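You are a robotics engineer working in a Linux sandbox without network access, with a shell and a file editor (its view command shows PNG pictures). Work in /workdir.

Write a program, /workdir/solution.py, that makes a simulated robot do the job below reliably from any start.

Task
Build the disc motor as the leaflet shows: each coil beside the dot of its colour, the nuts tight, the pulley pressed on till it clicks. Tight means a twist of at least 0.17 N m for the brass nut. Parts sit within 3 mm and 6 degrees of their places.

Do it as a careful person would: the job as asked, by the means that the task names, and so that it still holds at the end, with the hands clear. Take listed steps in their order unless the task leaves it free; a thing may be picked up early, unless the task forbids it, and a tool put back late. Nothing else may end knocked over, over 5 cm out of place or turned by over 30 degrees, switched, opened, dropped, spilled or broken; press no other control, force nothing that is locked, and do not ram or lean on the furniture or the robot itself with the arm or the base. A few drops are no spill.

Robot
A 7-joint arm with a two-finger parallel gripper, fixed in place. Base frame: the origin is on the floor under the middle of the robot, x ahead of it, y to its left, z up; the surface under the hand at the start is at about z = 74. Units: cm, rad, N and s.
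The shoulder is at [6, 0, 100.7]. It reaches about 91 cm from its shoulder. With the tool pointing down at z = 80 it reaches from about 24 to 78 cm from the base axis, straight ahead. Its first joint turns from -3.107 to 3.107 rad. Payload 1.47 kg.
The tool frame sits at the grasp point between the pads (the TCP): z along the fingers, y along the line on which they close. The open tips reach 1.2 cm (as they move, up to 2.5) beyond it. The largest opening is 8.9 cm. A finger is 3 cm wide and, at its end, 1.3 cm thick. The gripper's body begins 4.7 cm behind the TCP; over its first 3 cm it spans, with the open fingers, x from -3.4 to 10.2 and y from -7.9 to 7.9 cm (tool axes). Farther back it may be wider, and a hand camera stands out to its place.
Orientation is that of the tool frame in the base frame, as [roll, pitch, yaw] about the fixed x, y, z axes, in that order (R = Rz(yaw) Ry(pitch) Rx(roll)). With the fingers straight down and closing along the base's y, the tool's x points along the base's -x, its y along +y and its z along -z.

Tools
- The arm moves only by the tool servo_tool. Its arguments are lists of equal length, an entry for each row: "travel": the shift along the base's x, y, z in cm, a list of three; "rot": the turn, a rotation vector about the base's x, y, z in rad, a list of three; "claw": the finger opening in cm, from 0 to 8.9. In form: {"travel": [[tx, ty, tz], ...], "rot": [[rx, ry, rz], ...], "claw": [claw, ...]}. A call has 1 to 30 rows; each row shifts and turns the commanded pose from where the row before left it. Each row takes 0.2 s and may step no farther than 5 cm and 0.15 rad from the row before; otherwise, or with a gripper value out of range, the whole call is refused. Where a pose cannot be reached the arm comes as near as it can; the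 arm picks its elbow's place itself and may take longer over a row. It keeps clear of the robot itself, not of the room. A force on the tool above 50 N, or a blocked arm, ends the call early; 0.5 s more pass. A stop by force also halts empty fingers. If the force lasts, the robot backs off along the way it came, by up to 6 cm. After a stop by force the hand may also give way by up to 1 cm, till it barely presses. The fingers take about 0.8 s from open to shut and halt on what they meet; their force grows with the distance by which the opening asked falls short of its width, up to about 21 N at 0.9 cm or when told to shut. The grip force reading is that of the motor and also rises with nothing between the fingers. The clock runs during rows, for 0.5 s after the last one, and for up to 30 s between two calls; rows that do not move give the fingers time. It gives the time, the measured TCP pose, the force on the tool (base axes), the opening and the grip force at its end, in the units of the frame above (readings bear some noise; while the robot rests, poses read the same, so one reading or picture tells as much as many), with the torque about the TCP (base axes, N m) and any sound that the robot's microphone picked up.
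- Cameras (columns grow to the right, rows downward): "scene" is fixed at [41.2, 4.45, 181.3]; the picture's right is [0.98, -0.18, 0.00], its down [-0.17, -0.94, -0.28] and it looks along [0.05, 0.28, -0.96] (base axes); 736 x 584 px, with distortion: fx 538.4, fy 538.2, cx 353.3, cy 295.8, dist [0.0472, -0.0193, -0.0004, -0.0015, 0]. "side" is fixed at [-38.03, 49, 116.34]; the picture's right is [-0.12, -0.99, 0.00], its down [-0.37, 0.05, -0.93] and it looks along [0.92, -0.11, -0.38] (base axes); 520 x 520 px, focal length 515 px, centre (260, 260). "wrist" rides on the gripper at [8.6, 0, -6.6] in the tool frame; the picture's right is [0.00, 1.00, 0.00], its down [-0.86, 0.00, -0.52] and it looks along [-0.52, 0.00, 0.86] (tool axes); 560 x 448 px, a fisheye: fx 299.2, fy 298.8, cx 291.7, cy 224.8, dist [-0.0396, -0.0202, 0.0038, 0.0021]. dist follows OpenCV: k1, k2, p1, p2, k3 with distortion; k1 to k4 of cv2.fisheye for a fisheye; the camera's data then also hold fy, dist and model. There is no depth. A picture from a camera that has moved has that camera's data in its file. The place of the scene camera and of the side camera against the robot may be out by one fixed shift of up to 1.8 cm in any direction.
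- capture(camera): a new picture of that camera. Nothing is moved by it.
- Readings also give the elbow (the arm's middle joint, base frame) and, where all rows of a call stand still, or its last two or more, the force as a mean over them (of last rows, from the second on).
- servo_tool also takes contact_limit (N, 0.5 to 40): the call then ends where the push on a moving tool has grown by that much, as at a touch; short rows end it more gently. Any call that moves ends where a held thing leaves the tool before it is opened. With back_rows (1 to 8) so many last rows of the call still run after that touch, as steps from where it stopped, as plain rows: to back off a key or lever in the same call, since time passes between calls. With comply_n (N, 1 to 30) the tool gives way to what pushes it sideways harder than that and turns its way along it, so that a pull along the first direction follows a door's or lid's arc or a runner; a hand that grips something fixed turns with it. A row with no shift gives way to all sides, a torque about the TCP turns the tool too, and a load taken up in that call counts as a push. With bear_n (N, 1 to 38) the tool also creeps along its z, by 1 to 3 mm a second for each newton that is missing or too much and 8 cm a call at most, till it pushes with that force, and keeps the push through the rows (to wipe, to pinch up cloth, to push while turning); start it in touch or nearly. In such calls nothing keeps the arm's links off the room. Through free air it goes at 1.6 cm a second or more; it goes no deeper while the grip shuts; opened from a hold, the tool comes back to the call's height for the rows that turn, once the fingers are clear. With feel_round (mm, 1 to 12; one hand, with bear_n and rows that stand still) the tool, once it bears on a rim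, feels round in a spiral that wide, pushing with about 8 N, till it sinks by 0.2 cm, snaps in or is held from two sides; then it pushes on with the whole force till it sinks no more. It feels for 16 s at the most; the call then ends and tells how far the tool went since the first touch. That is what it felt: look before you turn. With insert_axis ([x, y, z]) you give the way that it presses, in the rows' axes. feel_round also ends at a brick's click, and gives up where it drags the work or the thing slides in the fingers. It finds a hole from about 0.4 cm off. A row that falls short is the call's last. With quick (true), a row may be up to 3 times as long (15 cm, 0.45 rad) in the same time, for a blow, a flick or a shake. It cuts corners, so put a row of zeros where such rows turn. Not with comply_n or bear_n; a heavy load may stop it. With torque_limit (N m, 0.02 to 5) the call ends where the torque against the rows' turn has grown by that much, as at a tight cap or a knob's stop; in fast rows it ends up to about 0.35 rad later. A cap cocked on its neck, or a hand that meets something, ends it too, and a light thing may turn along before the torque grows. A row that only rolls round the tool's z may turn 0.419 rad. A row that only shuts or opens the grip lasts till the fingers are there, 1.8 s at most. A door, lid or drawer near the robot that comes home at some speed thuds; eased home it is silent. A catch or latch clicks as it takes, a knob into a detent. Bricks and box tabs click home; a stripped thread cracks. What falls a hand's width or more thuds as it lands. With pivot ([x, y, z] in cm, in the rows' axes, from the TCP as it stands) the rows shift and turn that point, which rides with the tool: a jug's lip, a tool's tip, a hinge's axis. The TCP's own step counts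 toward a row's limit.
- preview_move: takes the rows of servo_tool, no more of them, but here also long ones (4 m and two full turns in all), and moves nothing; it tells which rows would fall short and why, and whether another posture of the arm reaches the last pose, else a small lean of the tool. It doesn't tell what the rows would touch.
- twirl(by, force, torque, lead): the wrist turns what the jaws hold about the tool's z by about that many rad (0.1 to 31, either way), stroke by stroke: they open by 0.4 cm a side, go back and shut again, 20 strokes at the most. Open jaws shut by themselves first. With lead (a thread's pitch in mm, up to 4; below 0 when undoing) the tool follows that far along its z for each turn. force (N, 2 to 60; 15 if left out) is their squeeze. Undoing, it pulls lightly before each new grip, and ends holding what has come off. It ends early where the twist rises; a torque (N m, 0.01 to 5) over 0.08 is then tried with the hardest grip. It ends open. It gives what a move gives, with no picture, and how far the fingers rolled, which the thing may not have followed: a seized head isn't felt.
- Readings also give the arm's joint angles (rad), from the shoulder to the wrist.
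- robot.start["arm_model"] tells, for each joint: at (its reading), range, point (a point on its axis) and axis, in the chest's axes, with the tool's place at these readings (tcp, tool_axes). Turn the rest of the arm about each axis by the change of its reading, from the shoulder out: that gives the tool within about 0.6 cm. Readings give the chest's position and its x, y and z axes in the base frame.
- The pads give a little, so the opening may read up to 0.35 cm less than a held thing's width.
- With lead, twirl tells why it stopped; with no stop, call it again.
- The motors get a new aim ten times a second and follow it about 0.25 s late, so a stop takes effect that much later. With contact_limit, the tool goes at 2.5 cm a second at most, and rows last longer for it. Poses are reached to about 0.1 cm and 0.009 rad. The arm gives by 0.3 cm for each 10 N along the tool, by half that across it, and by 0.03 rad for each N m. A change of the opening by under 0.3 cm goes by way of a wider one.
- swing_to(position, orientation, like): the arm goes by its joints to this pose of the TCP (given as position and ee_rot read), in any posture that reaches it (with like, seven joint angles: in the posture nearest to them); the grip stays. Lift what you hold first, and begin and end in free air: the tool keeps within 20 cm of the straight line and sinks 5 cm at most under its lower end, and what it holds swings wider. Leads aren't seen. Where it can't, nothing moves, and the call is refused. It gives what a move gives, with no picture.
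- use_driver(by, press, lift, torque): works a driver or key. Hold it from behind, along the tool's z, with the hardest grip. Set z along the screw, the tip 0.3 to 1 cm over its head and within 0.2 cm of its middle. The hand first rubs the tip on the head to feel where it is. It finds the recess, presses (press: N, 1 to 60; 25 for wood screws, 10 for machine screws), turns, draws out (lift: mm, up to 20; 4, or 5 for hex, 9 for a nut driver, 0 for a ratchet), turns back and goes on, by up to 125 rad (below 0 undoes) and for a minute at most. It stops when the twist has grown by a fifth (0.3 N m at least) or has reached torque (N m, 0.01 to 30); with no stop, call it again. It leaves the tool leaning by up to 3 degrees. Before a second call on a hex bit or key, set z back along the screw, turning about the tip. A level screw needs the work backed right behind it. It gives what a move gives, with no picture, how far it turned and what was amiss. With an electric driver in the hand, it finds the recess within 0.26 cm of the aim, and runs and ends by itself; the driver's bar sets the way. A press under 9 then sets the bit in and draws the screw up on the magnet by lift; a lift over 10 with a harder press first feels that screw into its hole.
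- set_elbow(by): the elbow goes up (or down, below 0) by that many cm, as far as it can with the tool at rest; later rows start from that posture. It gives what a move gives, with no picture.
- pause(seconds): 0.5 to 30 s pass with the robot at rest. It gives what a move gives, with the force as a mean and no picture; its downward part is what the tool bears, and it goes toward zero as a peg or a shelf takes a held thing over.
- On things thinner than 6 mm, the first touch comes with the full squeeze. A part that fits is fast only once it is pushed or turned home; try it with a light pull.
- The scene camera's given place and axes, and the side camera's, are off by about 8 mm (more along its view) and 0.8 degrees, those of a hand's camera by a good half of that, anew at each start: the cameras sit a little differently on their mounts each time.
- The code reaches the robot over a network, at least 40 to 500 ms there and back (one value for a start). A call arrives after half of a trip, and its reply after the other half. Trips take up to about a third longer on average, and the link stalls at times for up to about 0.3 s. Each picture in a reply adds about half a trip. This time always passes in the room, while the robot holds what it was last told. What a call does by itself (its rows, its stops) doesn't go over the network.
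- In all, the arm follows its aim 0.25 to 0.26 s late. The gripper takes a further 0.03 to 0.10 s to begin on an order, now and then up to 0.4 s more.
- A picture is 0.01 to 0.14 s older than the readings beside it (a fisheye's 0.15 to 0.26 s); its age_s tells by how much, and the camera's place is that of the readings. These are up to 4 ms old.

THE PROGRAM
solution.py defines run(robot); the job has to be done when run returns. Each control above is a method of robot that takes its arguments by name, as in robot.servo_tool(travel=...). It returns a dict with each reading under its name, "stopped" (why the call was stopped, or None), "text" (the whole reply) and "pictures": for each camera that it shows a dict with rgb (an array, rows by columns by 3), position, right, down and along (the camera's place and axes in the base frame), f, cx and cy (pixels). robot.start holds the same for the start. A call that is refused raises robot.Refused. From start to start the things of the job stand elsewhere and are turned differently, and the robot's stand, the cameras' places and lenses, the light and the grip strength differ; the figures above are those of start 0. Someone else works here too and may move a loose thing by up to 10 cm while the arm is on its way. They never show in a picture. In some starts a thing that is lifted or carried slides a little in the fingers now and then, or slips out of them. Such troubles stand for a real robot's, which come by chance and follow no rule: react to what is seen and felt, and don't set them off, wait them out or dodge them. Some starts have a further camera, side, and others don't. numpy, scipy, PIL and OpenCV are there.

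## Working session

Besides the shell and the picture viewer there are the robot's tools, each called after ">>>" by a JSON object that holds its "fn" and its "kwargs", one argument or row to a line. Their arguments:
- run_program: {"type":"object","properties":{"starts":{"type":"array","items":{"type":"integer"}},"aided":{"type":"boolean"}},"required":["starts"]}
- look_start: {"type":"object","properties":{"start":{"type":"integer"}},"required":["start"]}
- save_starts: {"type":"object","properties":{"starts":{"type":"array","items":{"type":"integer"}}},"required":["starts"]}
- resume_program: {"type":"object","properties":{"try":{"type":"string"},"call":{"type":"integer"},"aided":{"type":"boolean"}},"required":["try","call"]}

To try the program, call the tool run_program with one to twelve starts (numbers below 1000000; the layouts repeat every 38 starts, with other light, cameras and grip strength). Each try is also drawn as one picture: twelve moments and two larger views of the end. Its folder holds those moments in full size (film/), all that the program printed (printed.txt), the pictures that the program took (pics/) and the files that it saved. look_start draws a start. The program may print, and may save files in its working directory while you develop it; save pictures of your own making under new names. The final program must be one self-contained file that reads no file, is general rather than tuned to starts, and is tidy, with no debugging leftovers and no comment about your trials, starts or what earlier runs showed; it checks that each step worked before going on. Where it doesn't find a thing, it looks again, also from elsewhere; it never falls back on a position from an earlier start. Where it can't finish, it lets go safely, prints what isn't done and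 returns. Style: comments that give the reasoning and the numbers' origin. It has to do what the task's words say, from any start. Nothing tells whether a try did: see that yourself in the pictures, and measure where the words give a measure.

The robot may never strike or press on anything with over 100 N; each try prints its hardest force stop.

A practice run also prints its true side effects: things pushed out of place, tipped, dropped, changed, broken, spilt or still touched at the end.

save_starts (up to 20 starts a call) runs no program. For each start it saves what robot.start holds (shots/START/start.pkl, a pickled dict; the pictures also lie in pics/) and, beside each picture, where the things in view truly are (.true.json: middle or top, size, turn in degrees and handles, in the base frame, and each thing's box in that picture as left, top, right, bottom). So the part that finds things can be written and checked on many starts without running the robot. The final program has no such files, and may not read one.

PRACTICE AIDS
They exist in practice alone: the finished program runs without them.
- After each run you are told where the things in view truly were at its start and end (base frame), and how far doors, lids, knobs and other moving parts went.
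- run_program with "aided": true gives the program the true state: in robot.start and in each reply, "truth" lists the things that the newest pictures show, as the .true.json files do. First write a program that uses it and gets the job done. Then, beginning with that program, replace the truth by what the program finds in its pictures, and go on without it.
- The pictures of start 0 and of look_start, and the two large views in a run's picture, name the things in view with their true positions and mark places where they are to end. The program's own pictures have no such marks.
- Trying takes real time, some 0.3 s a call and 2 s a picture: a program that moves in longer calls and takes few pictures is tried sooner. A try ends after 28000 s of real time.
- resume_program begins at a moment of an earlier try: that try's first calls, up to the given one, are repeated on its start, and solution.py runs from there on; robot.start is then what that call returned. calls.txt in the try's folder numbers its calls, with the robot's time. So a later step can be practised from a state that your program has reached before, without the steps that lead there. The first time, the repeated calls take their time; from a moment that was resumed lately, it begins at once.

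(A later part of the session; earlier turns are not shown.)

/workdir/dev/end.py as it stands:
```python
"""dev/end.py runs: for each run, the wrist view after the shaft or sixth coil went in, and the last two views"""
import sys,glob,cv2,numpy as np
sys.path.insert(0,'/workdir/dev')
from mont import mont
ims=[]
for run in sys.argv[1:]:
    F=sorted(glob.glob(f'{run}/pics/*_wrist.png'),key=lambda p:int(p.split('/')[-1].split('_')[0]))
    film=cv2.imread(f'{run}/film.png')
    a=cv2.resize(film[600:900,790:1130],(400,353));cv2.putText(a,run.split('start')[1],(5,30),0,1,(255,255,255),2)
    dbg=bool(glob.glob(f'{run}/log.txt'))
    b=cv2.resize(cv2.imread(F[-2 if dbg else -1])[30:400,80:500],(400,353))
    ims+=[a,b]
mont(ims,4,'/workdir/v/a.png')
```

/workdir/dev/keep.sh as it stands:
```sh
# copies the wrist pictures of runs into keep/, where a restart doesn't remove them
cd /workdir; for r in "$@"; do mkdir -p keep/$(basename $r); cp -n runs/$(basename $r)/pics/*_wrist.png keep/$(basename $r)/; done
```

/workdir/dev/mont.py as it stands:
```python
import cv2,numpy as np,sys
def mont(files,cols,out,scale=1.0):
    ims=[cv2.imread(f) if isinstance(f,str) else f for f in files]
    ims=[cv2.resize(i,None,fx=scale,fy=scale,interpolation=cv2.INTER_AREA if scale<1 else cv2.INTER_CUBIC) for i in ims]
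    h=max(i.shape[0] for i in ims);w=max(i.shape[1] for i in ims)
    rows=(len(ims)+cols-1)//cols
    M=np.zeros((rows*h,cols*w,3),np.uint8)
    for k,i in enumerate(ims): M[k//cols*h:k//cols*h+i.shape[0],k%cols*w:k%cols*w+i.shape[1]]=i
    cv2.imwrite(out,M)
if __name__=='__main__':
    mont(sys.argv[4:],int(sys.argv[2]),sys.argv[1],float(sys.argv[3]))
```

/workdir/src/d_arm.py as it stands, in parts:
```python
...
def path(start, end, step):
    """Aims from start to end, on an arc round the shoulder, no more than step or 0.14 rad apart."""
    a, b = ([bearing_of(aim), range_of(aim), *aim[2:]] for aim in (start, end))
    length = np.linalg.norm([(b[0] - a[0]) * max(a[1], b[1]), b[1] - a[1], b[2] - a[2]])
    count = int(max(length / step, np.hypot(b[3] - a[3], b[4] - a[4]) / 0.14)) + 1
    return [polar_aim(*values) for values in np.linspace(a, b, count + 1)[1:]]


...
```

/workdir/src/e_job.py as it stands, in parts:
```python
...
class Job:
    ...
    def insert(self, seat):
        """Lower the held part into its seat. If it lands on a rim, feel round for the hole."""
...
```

>>> {"fn": "run_program", "kwargs": {
  "starts": [304,310,316,319,321,330,332,340]
}}

```text
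start 304: the program ran to its end; ended at 1290 s after 741 calls; force stops 0; side effects: none; picture: runs/029_start304/film.png
truly, at the start (base frame, cm): stator plate middle [43.4, 30.1, 78.5], turned 138.0 degrees; red pole coil middle [30.1, 24.2, 75.2], turned 144.0 degrees; yellow pole coil middle [17.2, 34.6, 75.2], turned -85.0 degrees; blue pole coil middle [13.8, 53.8, 75.2], turned 131.0 degrees; red pole coil middle [36.9, 43.8, 75.2], turned -67.0 degrees; yellow pole coil middle [22.2, 43.1, 75.2], turned -129.0 degrees; blue pole coil middle [11.7, 45.5, 75.2], turned -49.0 degrees; ball bearing middle [25.7, 47.6, 74.6], turned -57.0 degrees; ball bearing middle [39.7, 70.2, 74.6], turned 21.0 degrees; motor shaft middle [43.3, 48.6, 78.2], turned -45.0 degrees; rotor disc middle [52.8, 6.4, 75.0], turned -50.0 degrees; spacer sleeve middle [60.8, 36.8, 76.6], turned 150.0 degrees; spacer sleeve middle [55.3, 37.9, 76.6], turned -70.0 degrees; spacer sleeve middle [37.3, 59.5, 76.6], turned 110.0 degrees; bearing plate middle [68.4, 18.0, 74.6], turned 43.0 degrees; brass nut middle [62.6, 0.0, 75.0], turned -31.0 degrees
truly, at the end (base frame, cm): stator plate middle [43.4, 30.1, 78.5], turned 138.0 degrees; red pole coil middle [46.7, 27.1, 77.0], turned -85.0 degrees; yellow pole coil middle [47.5, 31.5, 77.0], turned 127.0 degrees; blue pole coil middle [44.4, 34.4, 77.0], turned 5.0 degrees; red pole coil middle [40.2, 33.0, 77.0], turned -43.0 degrees; yellow pole coil middle [39.2, 28.7, 77.0], turned -147.0 degrees; blue pole coil middle [42.5, 25.8, 77.0], turned -143.0 degrees; ball bearing middle [43.4, 30.1, 76.4], turned -88.0 degrees; ball bearing middle [43.4, 30.1, 82.0], turned -6.0 degrees; motor shaft middle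 [43.3, 30.1, 80.0], turned -59.0 degrees; rotor disc middle [43.4, 30.1, 79.6], turned -19.0 degrees; spacer sleeve middle [51.2, 28.4, 78.4], turned 96.0 degrees; spacer sleeve middle [38.1, 24.2, 78.4], turned -62.0 degrees; spacer sleeve middle [41.0, 37.7, 78.4], turned 163.0 degrees; bearing plate middle [42.8, 32.0, 81.6], turned 17.0 degrees; brass nut middle [38.0, 24.2, 82.7], turned 130.0 degrees
coil: the coil is not where it was
coil: the coil slipped out of the fingers
pulley: the pulley slipped out of the fingers
The motor is built.

start 310: the program ran to its end; ended at 1173 s after 636 calls; force stops 0; side effects: none; picture: runs/029_start310/film.png
truly, at the start (base frame, cm): stator plate middle [51.2, 28.0, 78.5], turned -47.0 degrees; red pole coil middle [36.5, 38.0, 75.2], turned -39.0 degrees; yellow pole coil middle [31.5, 39.9, 75.2], turned -45.0 degrees; blue pole coil middle [25.2, 44.7, 75.2], turned -29.0 degrees; red pole coil middle [43.2, 39.5, 75.2], turned -154.0 degrees; yellow pole coil middle [35.7, 46.8, 75.2], turned -28.0 degrees; blue pole coil middle [32.6, 53.1, 75.2], turned -134.0 degrees; ball bearing middle [40.2, 53.9, 74.6], turned -64.0 degrees; ball bearing middle [43.1, 58.8, 74.6], turned 86.0 degrees; motor shaft middle [53.9, 52.2, 78.2], turned -45.0 degrees; rotor disc middle [67.8, 19.1, 75.0], turned 48.0 degrees; spacer sleeve middle [58.8, 54.8, 76.6], turned 139.0 degrees; spacer sleeve middle [60.1, 45.0, 76.6], turned -147.0 degrees; spacer sleeve middle [59.9, 39.9, 76.6], turned -113.0 degrees; bearing plate middle [89.7, 16.0, 74.6], turned -136.0 degrees; brass nut middle [61.4, 4.2, 75.0], turned -79.0 degrees
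truly, at the end (base frame, cm): stator plate middle [51.2, 28.0, 78.5], turned -47.0 degrees; red pole coil middle [48.2, 31.2, 77.0], turned -105.0 degrees; yellow pole coil middle [55.5, 29.0, 77.0], turned -11.0 degrees; blue pole coil middle [52.6, 32.2, 77.0], turned 68.0 degrees; red pole coil middle [54.2, 24.8, 77.0], turned -88.0 degrees; yellow pole coil middle [46.9, 27.1, 77.0], turned 17.0 degrees; blue pole coil middle [49.9, 23.8, 77.0], turned 149.0 degrees; ball bearing middle [51.2, 28.0, 76.4], turned -72.0 degrees; ball bearing middle [51.3, 28.0, 82.0], turned 75.0 degrees; motor shaft middle [51.2, 28.0, 80.0], turned -60.0 degrees; rotor disc middle [51.2, 28.0, 79.6], turned 63.0 degrees; spacer sleeve middle [52.9, 20.2, 78.4], turned 13.0 degrees; spacer sleeve middle [43.6, 30.4, 78.4], turned 152.0 degrees; spacer sleeve middle [57.1, 33.4, 78.4], turned -116.0 degrees; bearing plate middle [51.7, 26.1, 81.6], turned -167.0 degrees; brass nut middle [57.1, 33.5, 82.7], turned 85.0 degrees
lower bearing: the bearing is not where it was
The motor is built.

start 316: the program ran to its end; ended at 1441 s after 773 calls; force stops 0; side effects: none; picture: runs/029_start316/film.png
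truly, at the start (base frame, cm): stator plate middle [47.4, 30.8, 78.5], turned -48.0 degrees; red pole coil middle [29.2, 32.1, 75.2], turned -27.0 degrees; yellow pole coil middle [22.9, 34.7, 75.2], turned 107.0 degrees; blue pole coil middle [10.2, 56.0, 75.2], turned 18.0 degrees; red pole coil middle [34.7, 38.0, 75.2], turned 69.0 degrees; yellow pole coil middle [27.9, 43.0, 75.2], turned 85.0 degrees; blue pole coil middle [27.6, 62.5, 75.2], turned 138.0 degrees; ball bearing middle [34.8, 49.0, 74.6], turned 114.0 degrees; ball bearing middle [32.4, 27.5, 74.6], turned 43.0 degrees; motor shaft middle [43.3, 48.6, 78.2], turned -45.0 degrees; rotor disc middle [53.5, 11.2, 75.0], turned -44.0 degrees; spacer sleeve middle [12.7, 42.7, 76.6], turned 142.0 degrees; spacer sleeve middle [17.3, 51.7, 76.6], turned -2.0 degrees; spacer sleeve middle [48.9, 67.6, 76.6], turned 140.0 degrees; bearing plate middle [80.3, 17.2, 74.6], turned 134.0 degrees; brass nut middle [66.3, 3.0, 75.0], turned -126.0 degrees
truly, at the end (base frame, cm): stator plate middle [47.4, 30.8, 78.5], turned -48.0 degrees; red pole coil middle [44.4, 34.0, 77.0], turned -108.0 degrees; yellow pole coil middle [43.1, 29.9, 77.0], turned 142.0 degrees; blue pole coil middle [45.9, 26.6, 77.0], turned -86.0 degrees; red pole coil middle [50.3, 27.5, 77.0], turned 99.0 degrees; yellow pole coil middle [51.7, 31.7, 77.0], turned 65.0 degrees; blue pole coil middle [48.8, 35.0, 77.0], turned -132.0 degrees; ball bearing middle [47.4, 30.8, 82.0], turned 95.0 degrees; ball bearing middle [47.4, 30.8, 76.4], turned 33.0 degrees; motor shaft middle [47.4, 30.7, 80.0], turned -61.0 degrees; rotor disc middle [47.4, 30.7, 79.6], turned -21.0 degrees; spacer sleeve middle [39.8, 33.2, 78.4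], turned 46.0 degrees; spacer sleeve middle [53.4, 36.1, 78.4], turned -34.0 degrees; spacer sleeve middle [48.9, 23.0, 78.4], turned 162.0 degrees; bearing plate middle [47.8, 28.8, 81.6], turned -168.0 degrees; brass nut middle [39.8, 33.3, 82.7], turned 46.0 degrees
coil: the coil slipped out of the fingers
coil: the coil slipped out of the fingers
coil: the coil slipped out of the fingers
bearing plate: the plate slipped out of the fingers
The motor is built.

start 319: the program ran to its end; ended at 1155 s after 605 calls; force stops 0; side effects: none; picture: runs/029_start319/film.png
truly, at the start (base frame, cm): stator plate middle [60.7, 20.5, 78.5], turned 49.0 degrees; red pole coil middle [42.1, 13.5, 75.2], turned -151.0 degrees; yellow pole coil middle [42.5, 31.7, 75.2], turned -138.0 degrees; blue pole coil middle [20.8, 32.1, 75.2], turned -87.0 degrees; red pole coil middle [46.2, 24.7, 75.2], turned -39.0 degrees; yellow pole coil middle [28.9, 27.5, 75.2], turned -70.0 degrees; blue pole coil middle [37.4, 36.1, 75.2], turned 82.0 degrees; ball bearing middle [41.2, 20.8, 74.6], turned 41.0 degrees; ball bearing middle [50.6, 50.0, 74.6], turned 57.0 degrees; motor shaft middle [53.9, 38.0, 78.2], turned -45.0 degrees; rotor disc middle [66.3, -2.3, 75.0], turned -31.0 degrees; spacer sleeve middle [52.9, 32.2, 76.6], turned -154.0 degrees; spacer sleeve middle [48.5, 38.9, 76.6], turned 104.0 degrees; spacer sleeve middle [48.2, 33.0, 76.6], turned -60.0 degrees; bearing plate middle [79.1, 7.5, 74.6], turned -43.0 degrees; brass nut middle [79.7, -13.8, 75.0], turned 80.0 degrees
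truly, at the end (base frame, cm): stator plate middle [60.6, 20.5, 78.5], turned 48.0 degrees; red pole coil middle [63.6, 23.8, 77.0], turned -149.0 degrees; yellow pole coil middle [59.3, 24.7, 77.0], turned 138.0 degrees; blue pole coil middle [65.0, 19.7, 77.0], turned -74.0 degrees; red pole coil middle [57.7, 17.3, 77.0], turned -3.0 degrees; yellow pole coil middle [62.1, 16.4, 77.0], turned -104.0 degrees; blue pole coil middle [56.4, 21.5, 77.0], turned 116.0 degrees; ball bearing middle [60.7, 20.5, 76.4], turned 33.0 degrees; ball bearing middle [60.7, 20.6, 82.0], turned 33.0 degrees; motor shaft middle [60.7, 20.5, 80.0], turned -63.0 degrees; rotor disc middle [60.7, 20.5, 79.6], turned -8.0 degrees; spacer sleeve middle [54.7, 25.8, 78.4], turned -178.0 degrees; spacer sleeve middle [68.3, 23.1, 78.4], turned 82.0 degrees; spacer sleeve middle [59.1, 12.7, 78.4], turned -16.0 degrees; bearing plate middle [62.6, 21.2, 81.6], turned -71.0 degrees; brass nut middle [68.2, 23.1, 82.7], turned -116.0 degrees
coil: the coil is not where it was
The motor is built.

start 321: the program ran to its end; ended at 1057 s after 569 calls; force stops 0; side effects: none; picture: runs/029_start321/film.png
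truly, at the start (base frame, cm): stator plate middle [49.0, 21.6, 78.5], turned 138.0 degrees; red pole coil middle [25.4, 23.4, 75.2], turned -58.0 degrees; yellow pole coil middle [15.4, 30.6, 75.2], turned -154.0 degrees; blue pole coil middle [26.5, 45.3, 75.2], turned 48.0 degrees; red pole coil middle [32.7, 34.7, 75.2], turned 11.0 degrees; yellow pole coil middle [23.7, 30.9, 75.2], turned 179.0 degrees; blue pole coil middle [19.3, 35.7, 75.2], turned 101.0 degrees; ball bearing middle [11.2, 50.1, 74.6], turned -141.0 degrees; ball bearing middle [34.7, 12.9, 74.6], turned 75.0 degrees; motor shaft middle [43.3, 41.6, 78.2], turned -45.0 degrees; rotor disc middle [53.4, -1.4, 75.0], turned -50.0 degrees; spacer sleeve middle [43.9, 50.9, 76.6], turned 65.0 degrees; spacer sleeve middle [52.5, 40.4, 76.6], turned -51.0 degrees; spacer sleeve middle [29.9, 48.3, 76.6], turned -8.0 degrees; bearing plate middle [75.6, 4.9, 74.6], turned 27.0 degrees; brass nut middle [63.3, -7.9, 75.0], turned 138.0 degrees
truly, at the end (base frame, cm): stator plate middle [49.0, 21.5, 78.5], turned 139.0 degrees; red pole coil middle [52.3, 18.6, 77.0], turned -120.0 degrees; yellow pole coil middle [53.1, 23.0, 77.0], turned -122.0 degrees; blue pole coil middle [48.2, 17.2, 77.0], turned -29.0 degrees; red pole coil middle [45.7, 24.4, 77.0], turned -114.0 degrees; yellow pole coil middle [44.8, 20.2, 77.0], turned 146.0 degrees; blue pole coil middle [49.9, 25.8, 77.0], turned 28.0 degrees; ball bearing middle [49.1, 21.5, 82.0], turned 161.0 degrees; ball bearing middle [49.0, 21.5, 76.4], turned 90.0 degrees; motor shaft middle [49.1, 21.5, 80.0], turned -66.0 degrees; rotor disc middle [49.1, 21.5, 79.6], turned -20.0 degrees; spacer sleeve middle [56.9, 19.9, 78.4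], turned 0.0 degrees; spacer sleeve middle [43.8, 15.5, 78.4], turned -173.0 degrees; spacer sleeve middle [46.5, 29.1, 78.4], turned -139.0 degrees; bearing plate middle [48.5, 23.4, 81.6], turned 19.0 degrees; brass nut middle [43.7, 15.5, 82.7], turned -58.0 degrees
lower bearing: the bearing is not where it was
The motor is built.

start 330: the program ran to its end; ended at 1031 s after 513 calls; force stops 0; side effects: none; picture: runs/029_start330/film.png
truly, at the start (base frame, cm): stator plate middle [41.9, 28.9, 78.5], turned -50.0 degrees; red pole coil middle [24.9, 49.0, 75.2], turned 66.0 degrees; yellow pole coil middle [18.0, 35.2, 75.2], turned -29.0 degrees; blue pole coil middle [10.1, 51.2, 75.2], turned 174.0 degrees; red pole coil middle [22.8, 30.6, 75.2], turned -86.0 degrees; yellow pole coil middle [25.5, 56.4, 75.2], turned -65.0 degrees; blue pole coil middle [13.0, 56.6, 75.2], turned -14.0 degrees; ball bearing middle [48.8, 43.0, 74.6], turned 0.0 degrees; ball bearing middle [19.7, 70.8, 74.6], turned -173.0 degrees; motor shaft middle [39.8, 52.2, 78.2], turned -45.0 degrees; rotor disc middle [50.2, 12.0, 75.0], turned -45.0 degrees; spacer sleeve middle [16.3, 41.9, 76.6], turned 15.0 degrees; spacer sleeve middle [24.3, 66.3, 76.6], turned -100.0 degrees; spacer sleeve middle [57.1, 25.8, 76.6], turned -77.0 degrees; bearing plate middle [73.7, 18.1, 74.6], turned -58.0 degrees; brass nut middle [59.0, 0.0, 75.0], turned 106.0 degrees
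truly, at the end (base frame, cm): stator plate middle [41.9, 28.9, 78.5], turned -50.0 degrees; red pole coil middle [39.1, 32.2, 77.0], turned -20.0 degrees; yellow pole coil middle [46.2, 29.7, 77.0], turned -64.0 degrees; blue pole coil middle [43.4, 33.0, 77.0], turned 70.0 degrees; red pole coil middle [44.8, 25.5, 77.0], turned -70.0 degrees; yellow pole coil middle [37.5, 28.1, 77.0], turned -34.0 degrees; blue pole coil middle [40.4, 24.7, 77.0], turned -113.0 degrees; ball bearing middle [41.9, 28.9, 76.4], turned -6.0 degrees; ball bearing middle [41.9, 28.9, 82.0], turned 144.0 degrees; motor shaft middle [41.9, 28.9, 80.0], turned -64.0 degrees; rotor disc middle [41.9, 28.9, 79.6], turned -21.0 degrees; spacer sleeve middle [34.4, 31.6, 78.4], turned -82.0 degrees; spacer sleeve middle [43.2, 21.0, 78.4], turned -76.0 degrees; spacer sleeve middle [48.0, 34.1, 78.4], turned -66.0 degrees; bearing plate middle [43.5, 30.2, 81.6], turned -50.0 degrees; brass nut middle [34.4, 31.6, 82.7], turned -75.0 degrees
The motor is built.

start 332: the program ran to its end; ended at 1059 s after 553 calls; force stops 0; side effects: none; picture: runs/029_start332/film.png
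truly, at the start (base frame, cm): stator plate middle [41.2, 26.9, 78.5], turned 146.0 degrees; red pole coil middle [21.8, 23.9, 75.2], turned 160.0 degrees; yellow pole coil middle [17.3, 29.7, 75.2], turned -54.0 degrees; blue pole coil middle [5.2, 44.4, 75.2], turned -55.0 degrees; red pole coil middle [30.5, 37.0, 75.2], turned 156.0 degrees; yellow pole coil middle [23.8, 39.9, 75.2], turned -67.0 degrees; blue pole coil middle [24.5, 32.6, 75.2], turned -48.0 degrees; ball bearing middle [23.1, 47.8, 74.6], turned 141.0 degrees; ball bearing middle [30.5, 45.2, 74.6], turned -119.0 degrees; motor shaft middle [39.7, 45.1, 78.2], turned -45.0 degrees; rotor disc middle [47.7, 4.8, 75.0], turned 30.0 degrees; spacer sleeve middle [13.8, 40.6, 76.6], turned -15.0 degrees; spacer sleeve middle [9.1, 35.4, 76.6], turned -146.0 degrees; spacer sleeve middle [13.0, 32.0, 76.6], turned -74.0 degrees; bearing plate middle [62.7, 14.8, 74.6], turned 130.0 degrees; brass nut middle [54.0, -10.0, 75.0], turned -58.0 degrees
truly, at the end (base frame, cm): stator plate middle [41.2, 26.9, 78.5], turned 146.0 degrees; red pole coil middle [44.8, 24.4, 77.0], turned 101.0 degrees; yellow pole coil middle [45.2, 28.8, 77.0], turned -61.0 degrees; blue pole coil middle [41.6, 31.3, 77.0], turned -148.0 degrees; red pole coil middle [37.6, 29.3, 77.0], turned 82.0 degrees; yellow pole coil middle [37.3, 25.0, 77.0], turned -78.0 degrees; blue pole coil middle [41.0, 22.4, 77.0], turned -109.0 degrees; ball bearing middle [41.2, 26.9, 82.0], turned 113.0 degrees; ball bearing middle [41.2, 26.8, 76.4], turned -131.0 degrees; motor shaft middle [41.2, 26.8, 80.0], turned -61.0 degrees; rotor disc middle [41.2, 26.9, 79.6], turned 60.0 degrees; spacer sleeve middle [49.2, 26.4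, 78.4], turned -97.0 degrees; spacer sleeve middle [37.6, 34.0, 78.4], turned -112.0 degrees; spacer sleeve middle [36.8, 20.2, 78.4], turned -118.0 degrees; bearing plate middle [40.2, 25.2, 81.6], turned 147.0 degrees; brass nut middle [36.8, 20.2, 82.7], turned 119.0 degrees
lower bearing: the bearing is not where it was
The motor is built.

start 340: the program ran to its end; ended at 1088 s after 536 calls; force stops 0; side effects: none; picture: runs/029_start340/film.png
truly, at the start (base frame, cm): stator plate middle [47.9, 27.4, 78.5], turned 125.0 degrees; red pole coil middle [30.1, 30.8, 75.2], turned 172.0 degrees; yellow pole coil middle [25.9, 37.2, 75.2], turned 169.0 degrees; blue pole coil middle [19.8, 40.2, 75.2], turned 167.0 degrees; red pole coil middle [38.7, 40.2, 75.2], turned 43.0 degrees; yellow pole coil middle [31.7, 42.0, 75.2], turned -45.0 degrees; blue pole coil middle [21.5, 56.4, 75.2], turned 68.0 degrees; ball bearing middle [43.6, 48.9, 74.6], turned -56.0 degrees; ball bearing middle [66.7, 23.7, 74.6], turned 82.0 degrees; motor shaft middle [50.4, 48.6, 78.2], turned -45.0 degrees; rotor disc middle [62.0, 7.9, 75.0], turned -51.0 degrees; spacer sleeve middle [53.7, 45.7, 76.6], turned -109.0 degrees; spacer sleeve middle [54.7, 40.4, 76.6], turned 16.0 degrees; spacer sleeve middle [65.9, 40.0, 76.6], turned -108.0 degrees; bearing plate middle [77.4, 15.9, 74.6], turned -40.0 degrees; brass nut middle [68.7, 1.0, 75.0], turned 140.0 degrees
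truly, at the end (base frame, cm): stator plate middle [47.9, 27.3, 78.5], turned 125.0 degrees; red pole coil middle [50.5, 23.8, 77.0], turned 96.0 degrees; yellow pole coil middle [52.4, 27.7, 77.0], turned -163.0 degrees; blue pole coil middle [46.1, 23.4, 77.0], turned 75.0 degrees; red pole coil middle [45.4, 30.9, 77.0], turned 90.0 degrees; yellow pole coil middle [43.6, 27.0, 77.0], turned -68.0 degrees; blue pole coil middle [49.8, 31.4, 77.0], turned 149.0 degrees; ball bearing middle [48.0, 27.4, 82.0], turned -78.0 degrees; ball bearing middle [48.0, 27.4, 76.4], turned 93.0 degrees; motor shaft middle [48.0, 27.4, 80.0], turned -60.0 degrees; rotor disc middle [48.0, 27.3, 79.6], turned -26.0 degrees; spacer sleeve middle [55.2, 24.0, 78.4], turned -169.0 degrees; spacer sleeve middle [41.4, 22.7, 78.4], turned 1.0 degrees; spacer sleeve middle [47.3, 35.3, 78.4], turned -58.0 degrees; bearing plate middle [47.8, 29.4, 81.6], turned 5.0 degrees; brass nut middle [41.4, 22.8, 82.7], turned -57.0 degrees
The motor is built.
```

```bash
cd /workdir; bash dev/keep.sh runs/029_*; python3 dev/end.py runs/029_*; cat > dev/coils2.py <<'E'
"""the wrist view with the most coil copper close up, before the rotor goes on (final builds)"""
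import sys,glob,cv2,json,numpy as np
sys.path.insert(0,'/workdir/dev')
from mont import mont
ims=[]
for run in sys.argv[1:]:
    F=sorted(glob.glob(f'{run}/pics/*_wrist.png'),key=lambda p:int(p.split('/')[-1].split('_')[0]))[20:]
    S=[]
    for f in F:
        im=cv2.imread(f)[40:330,130:450].astype(float)+5
        b,g,r=np.moveaxis(im,-1,0)
        green=((g>1.35*r)&(g>1.35*b)).sum()
        parts=[((r>1.8*g)&(b>.7*g)&(r>50)).sum(),((b>1.5*g)&(b>50)).sum(),((r>.95*g)&(r<1.4*g)&(b<.45*g)&(g>60)).sum()]
        S.append(np.prod(parts,dtype=float))
    f=F[int(np.argmax(S))]
    a=cv2.resize(cv2.imread(f)[20:380,80:500],(490,420));cv2.putText(a,run.split('start')[1]+' '+f.split('/')[-1][:3],(5,30),0,1,(255,255,255),2);ims.append(a)
mont(ims,4,'/workdir/v/b.png')
E
python3 dev/coils2.py runs/029_*
```

```text
(no output)
```

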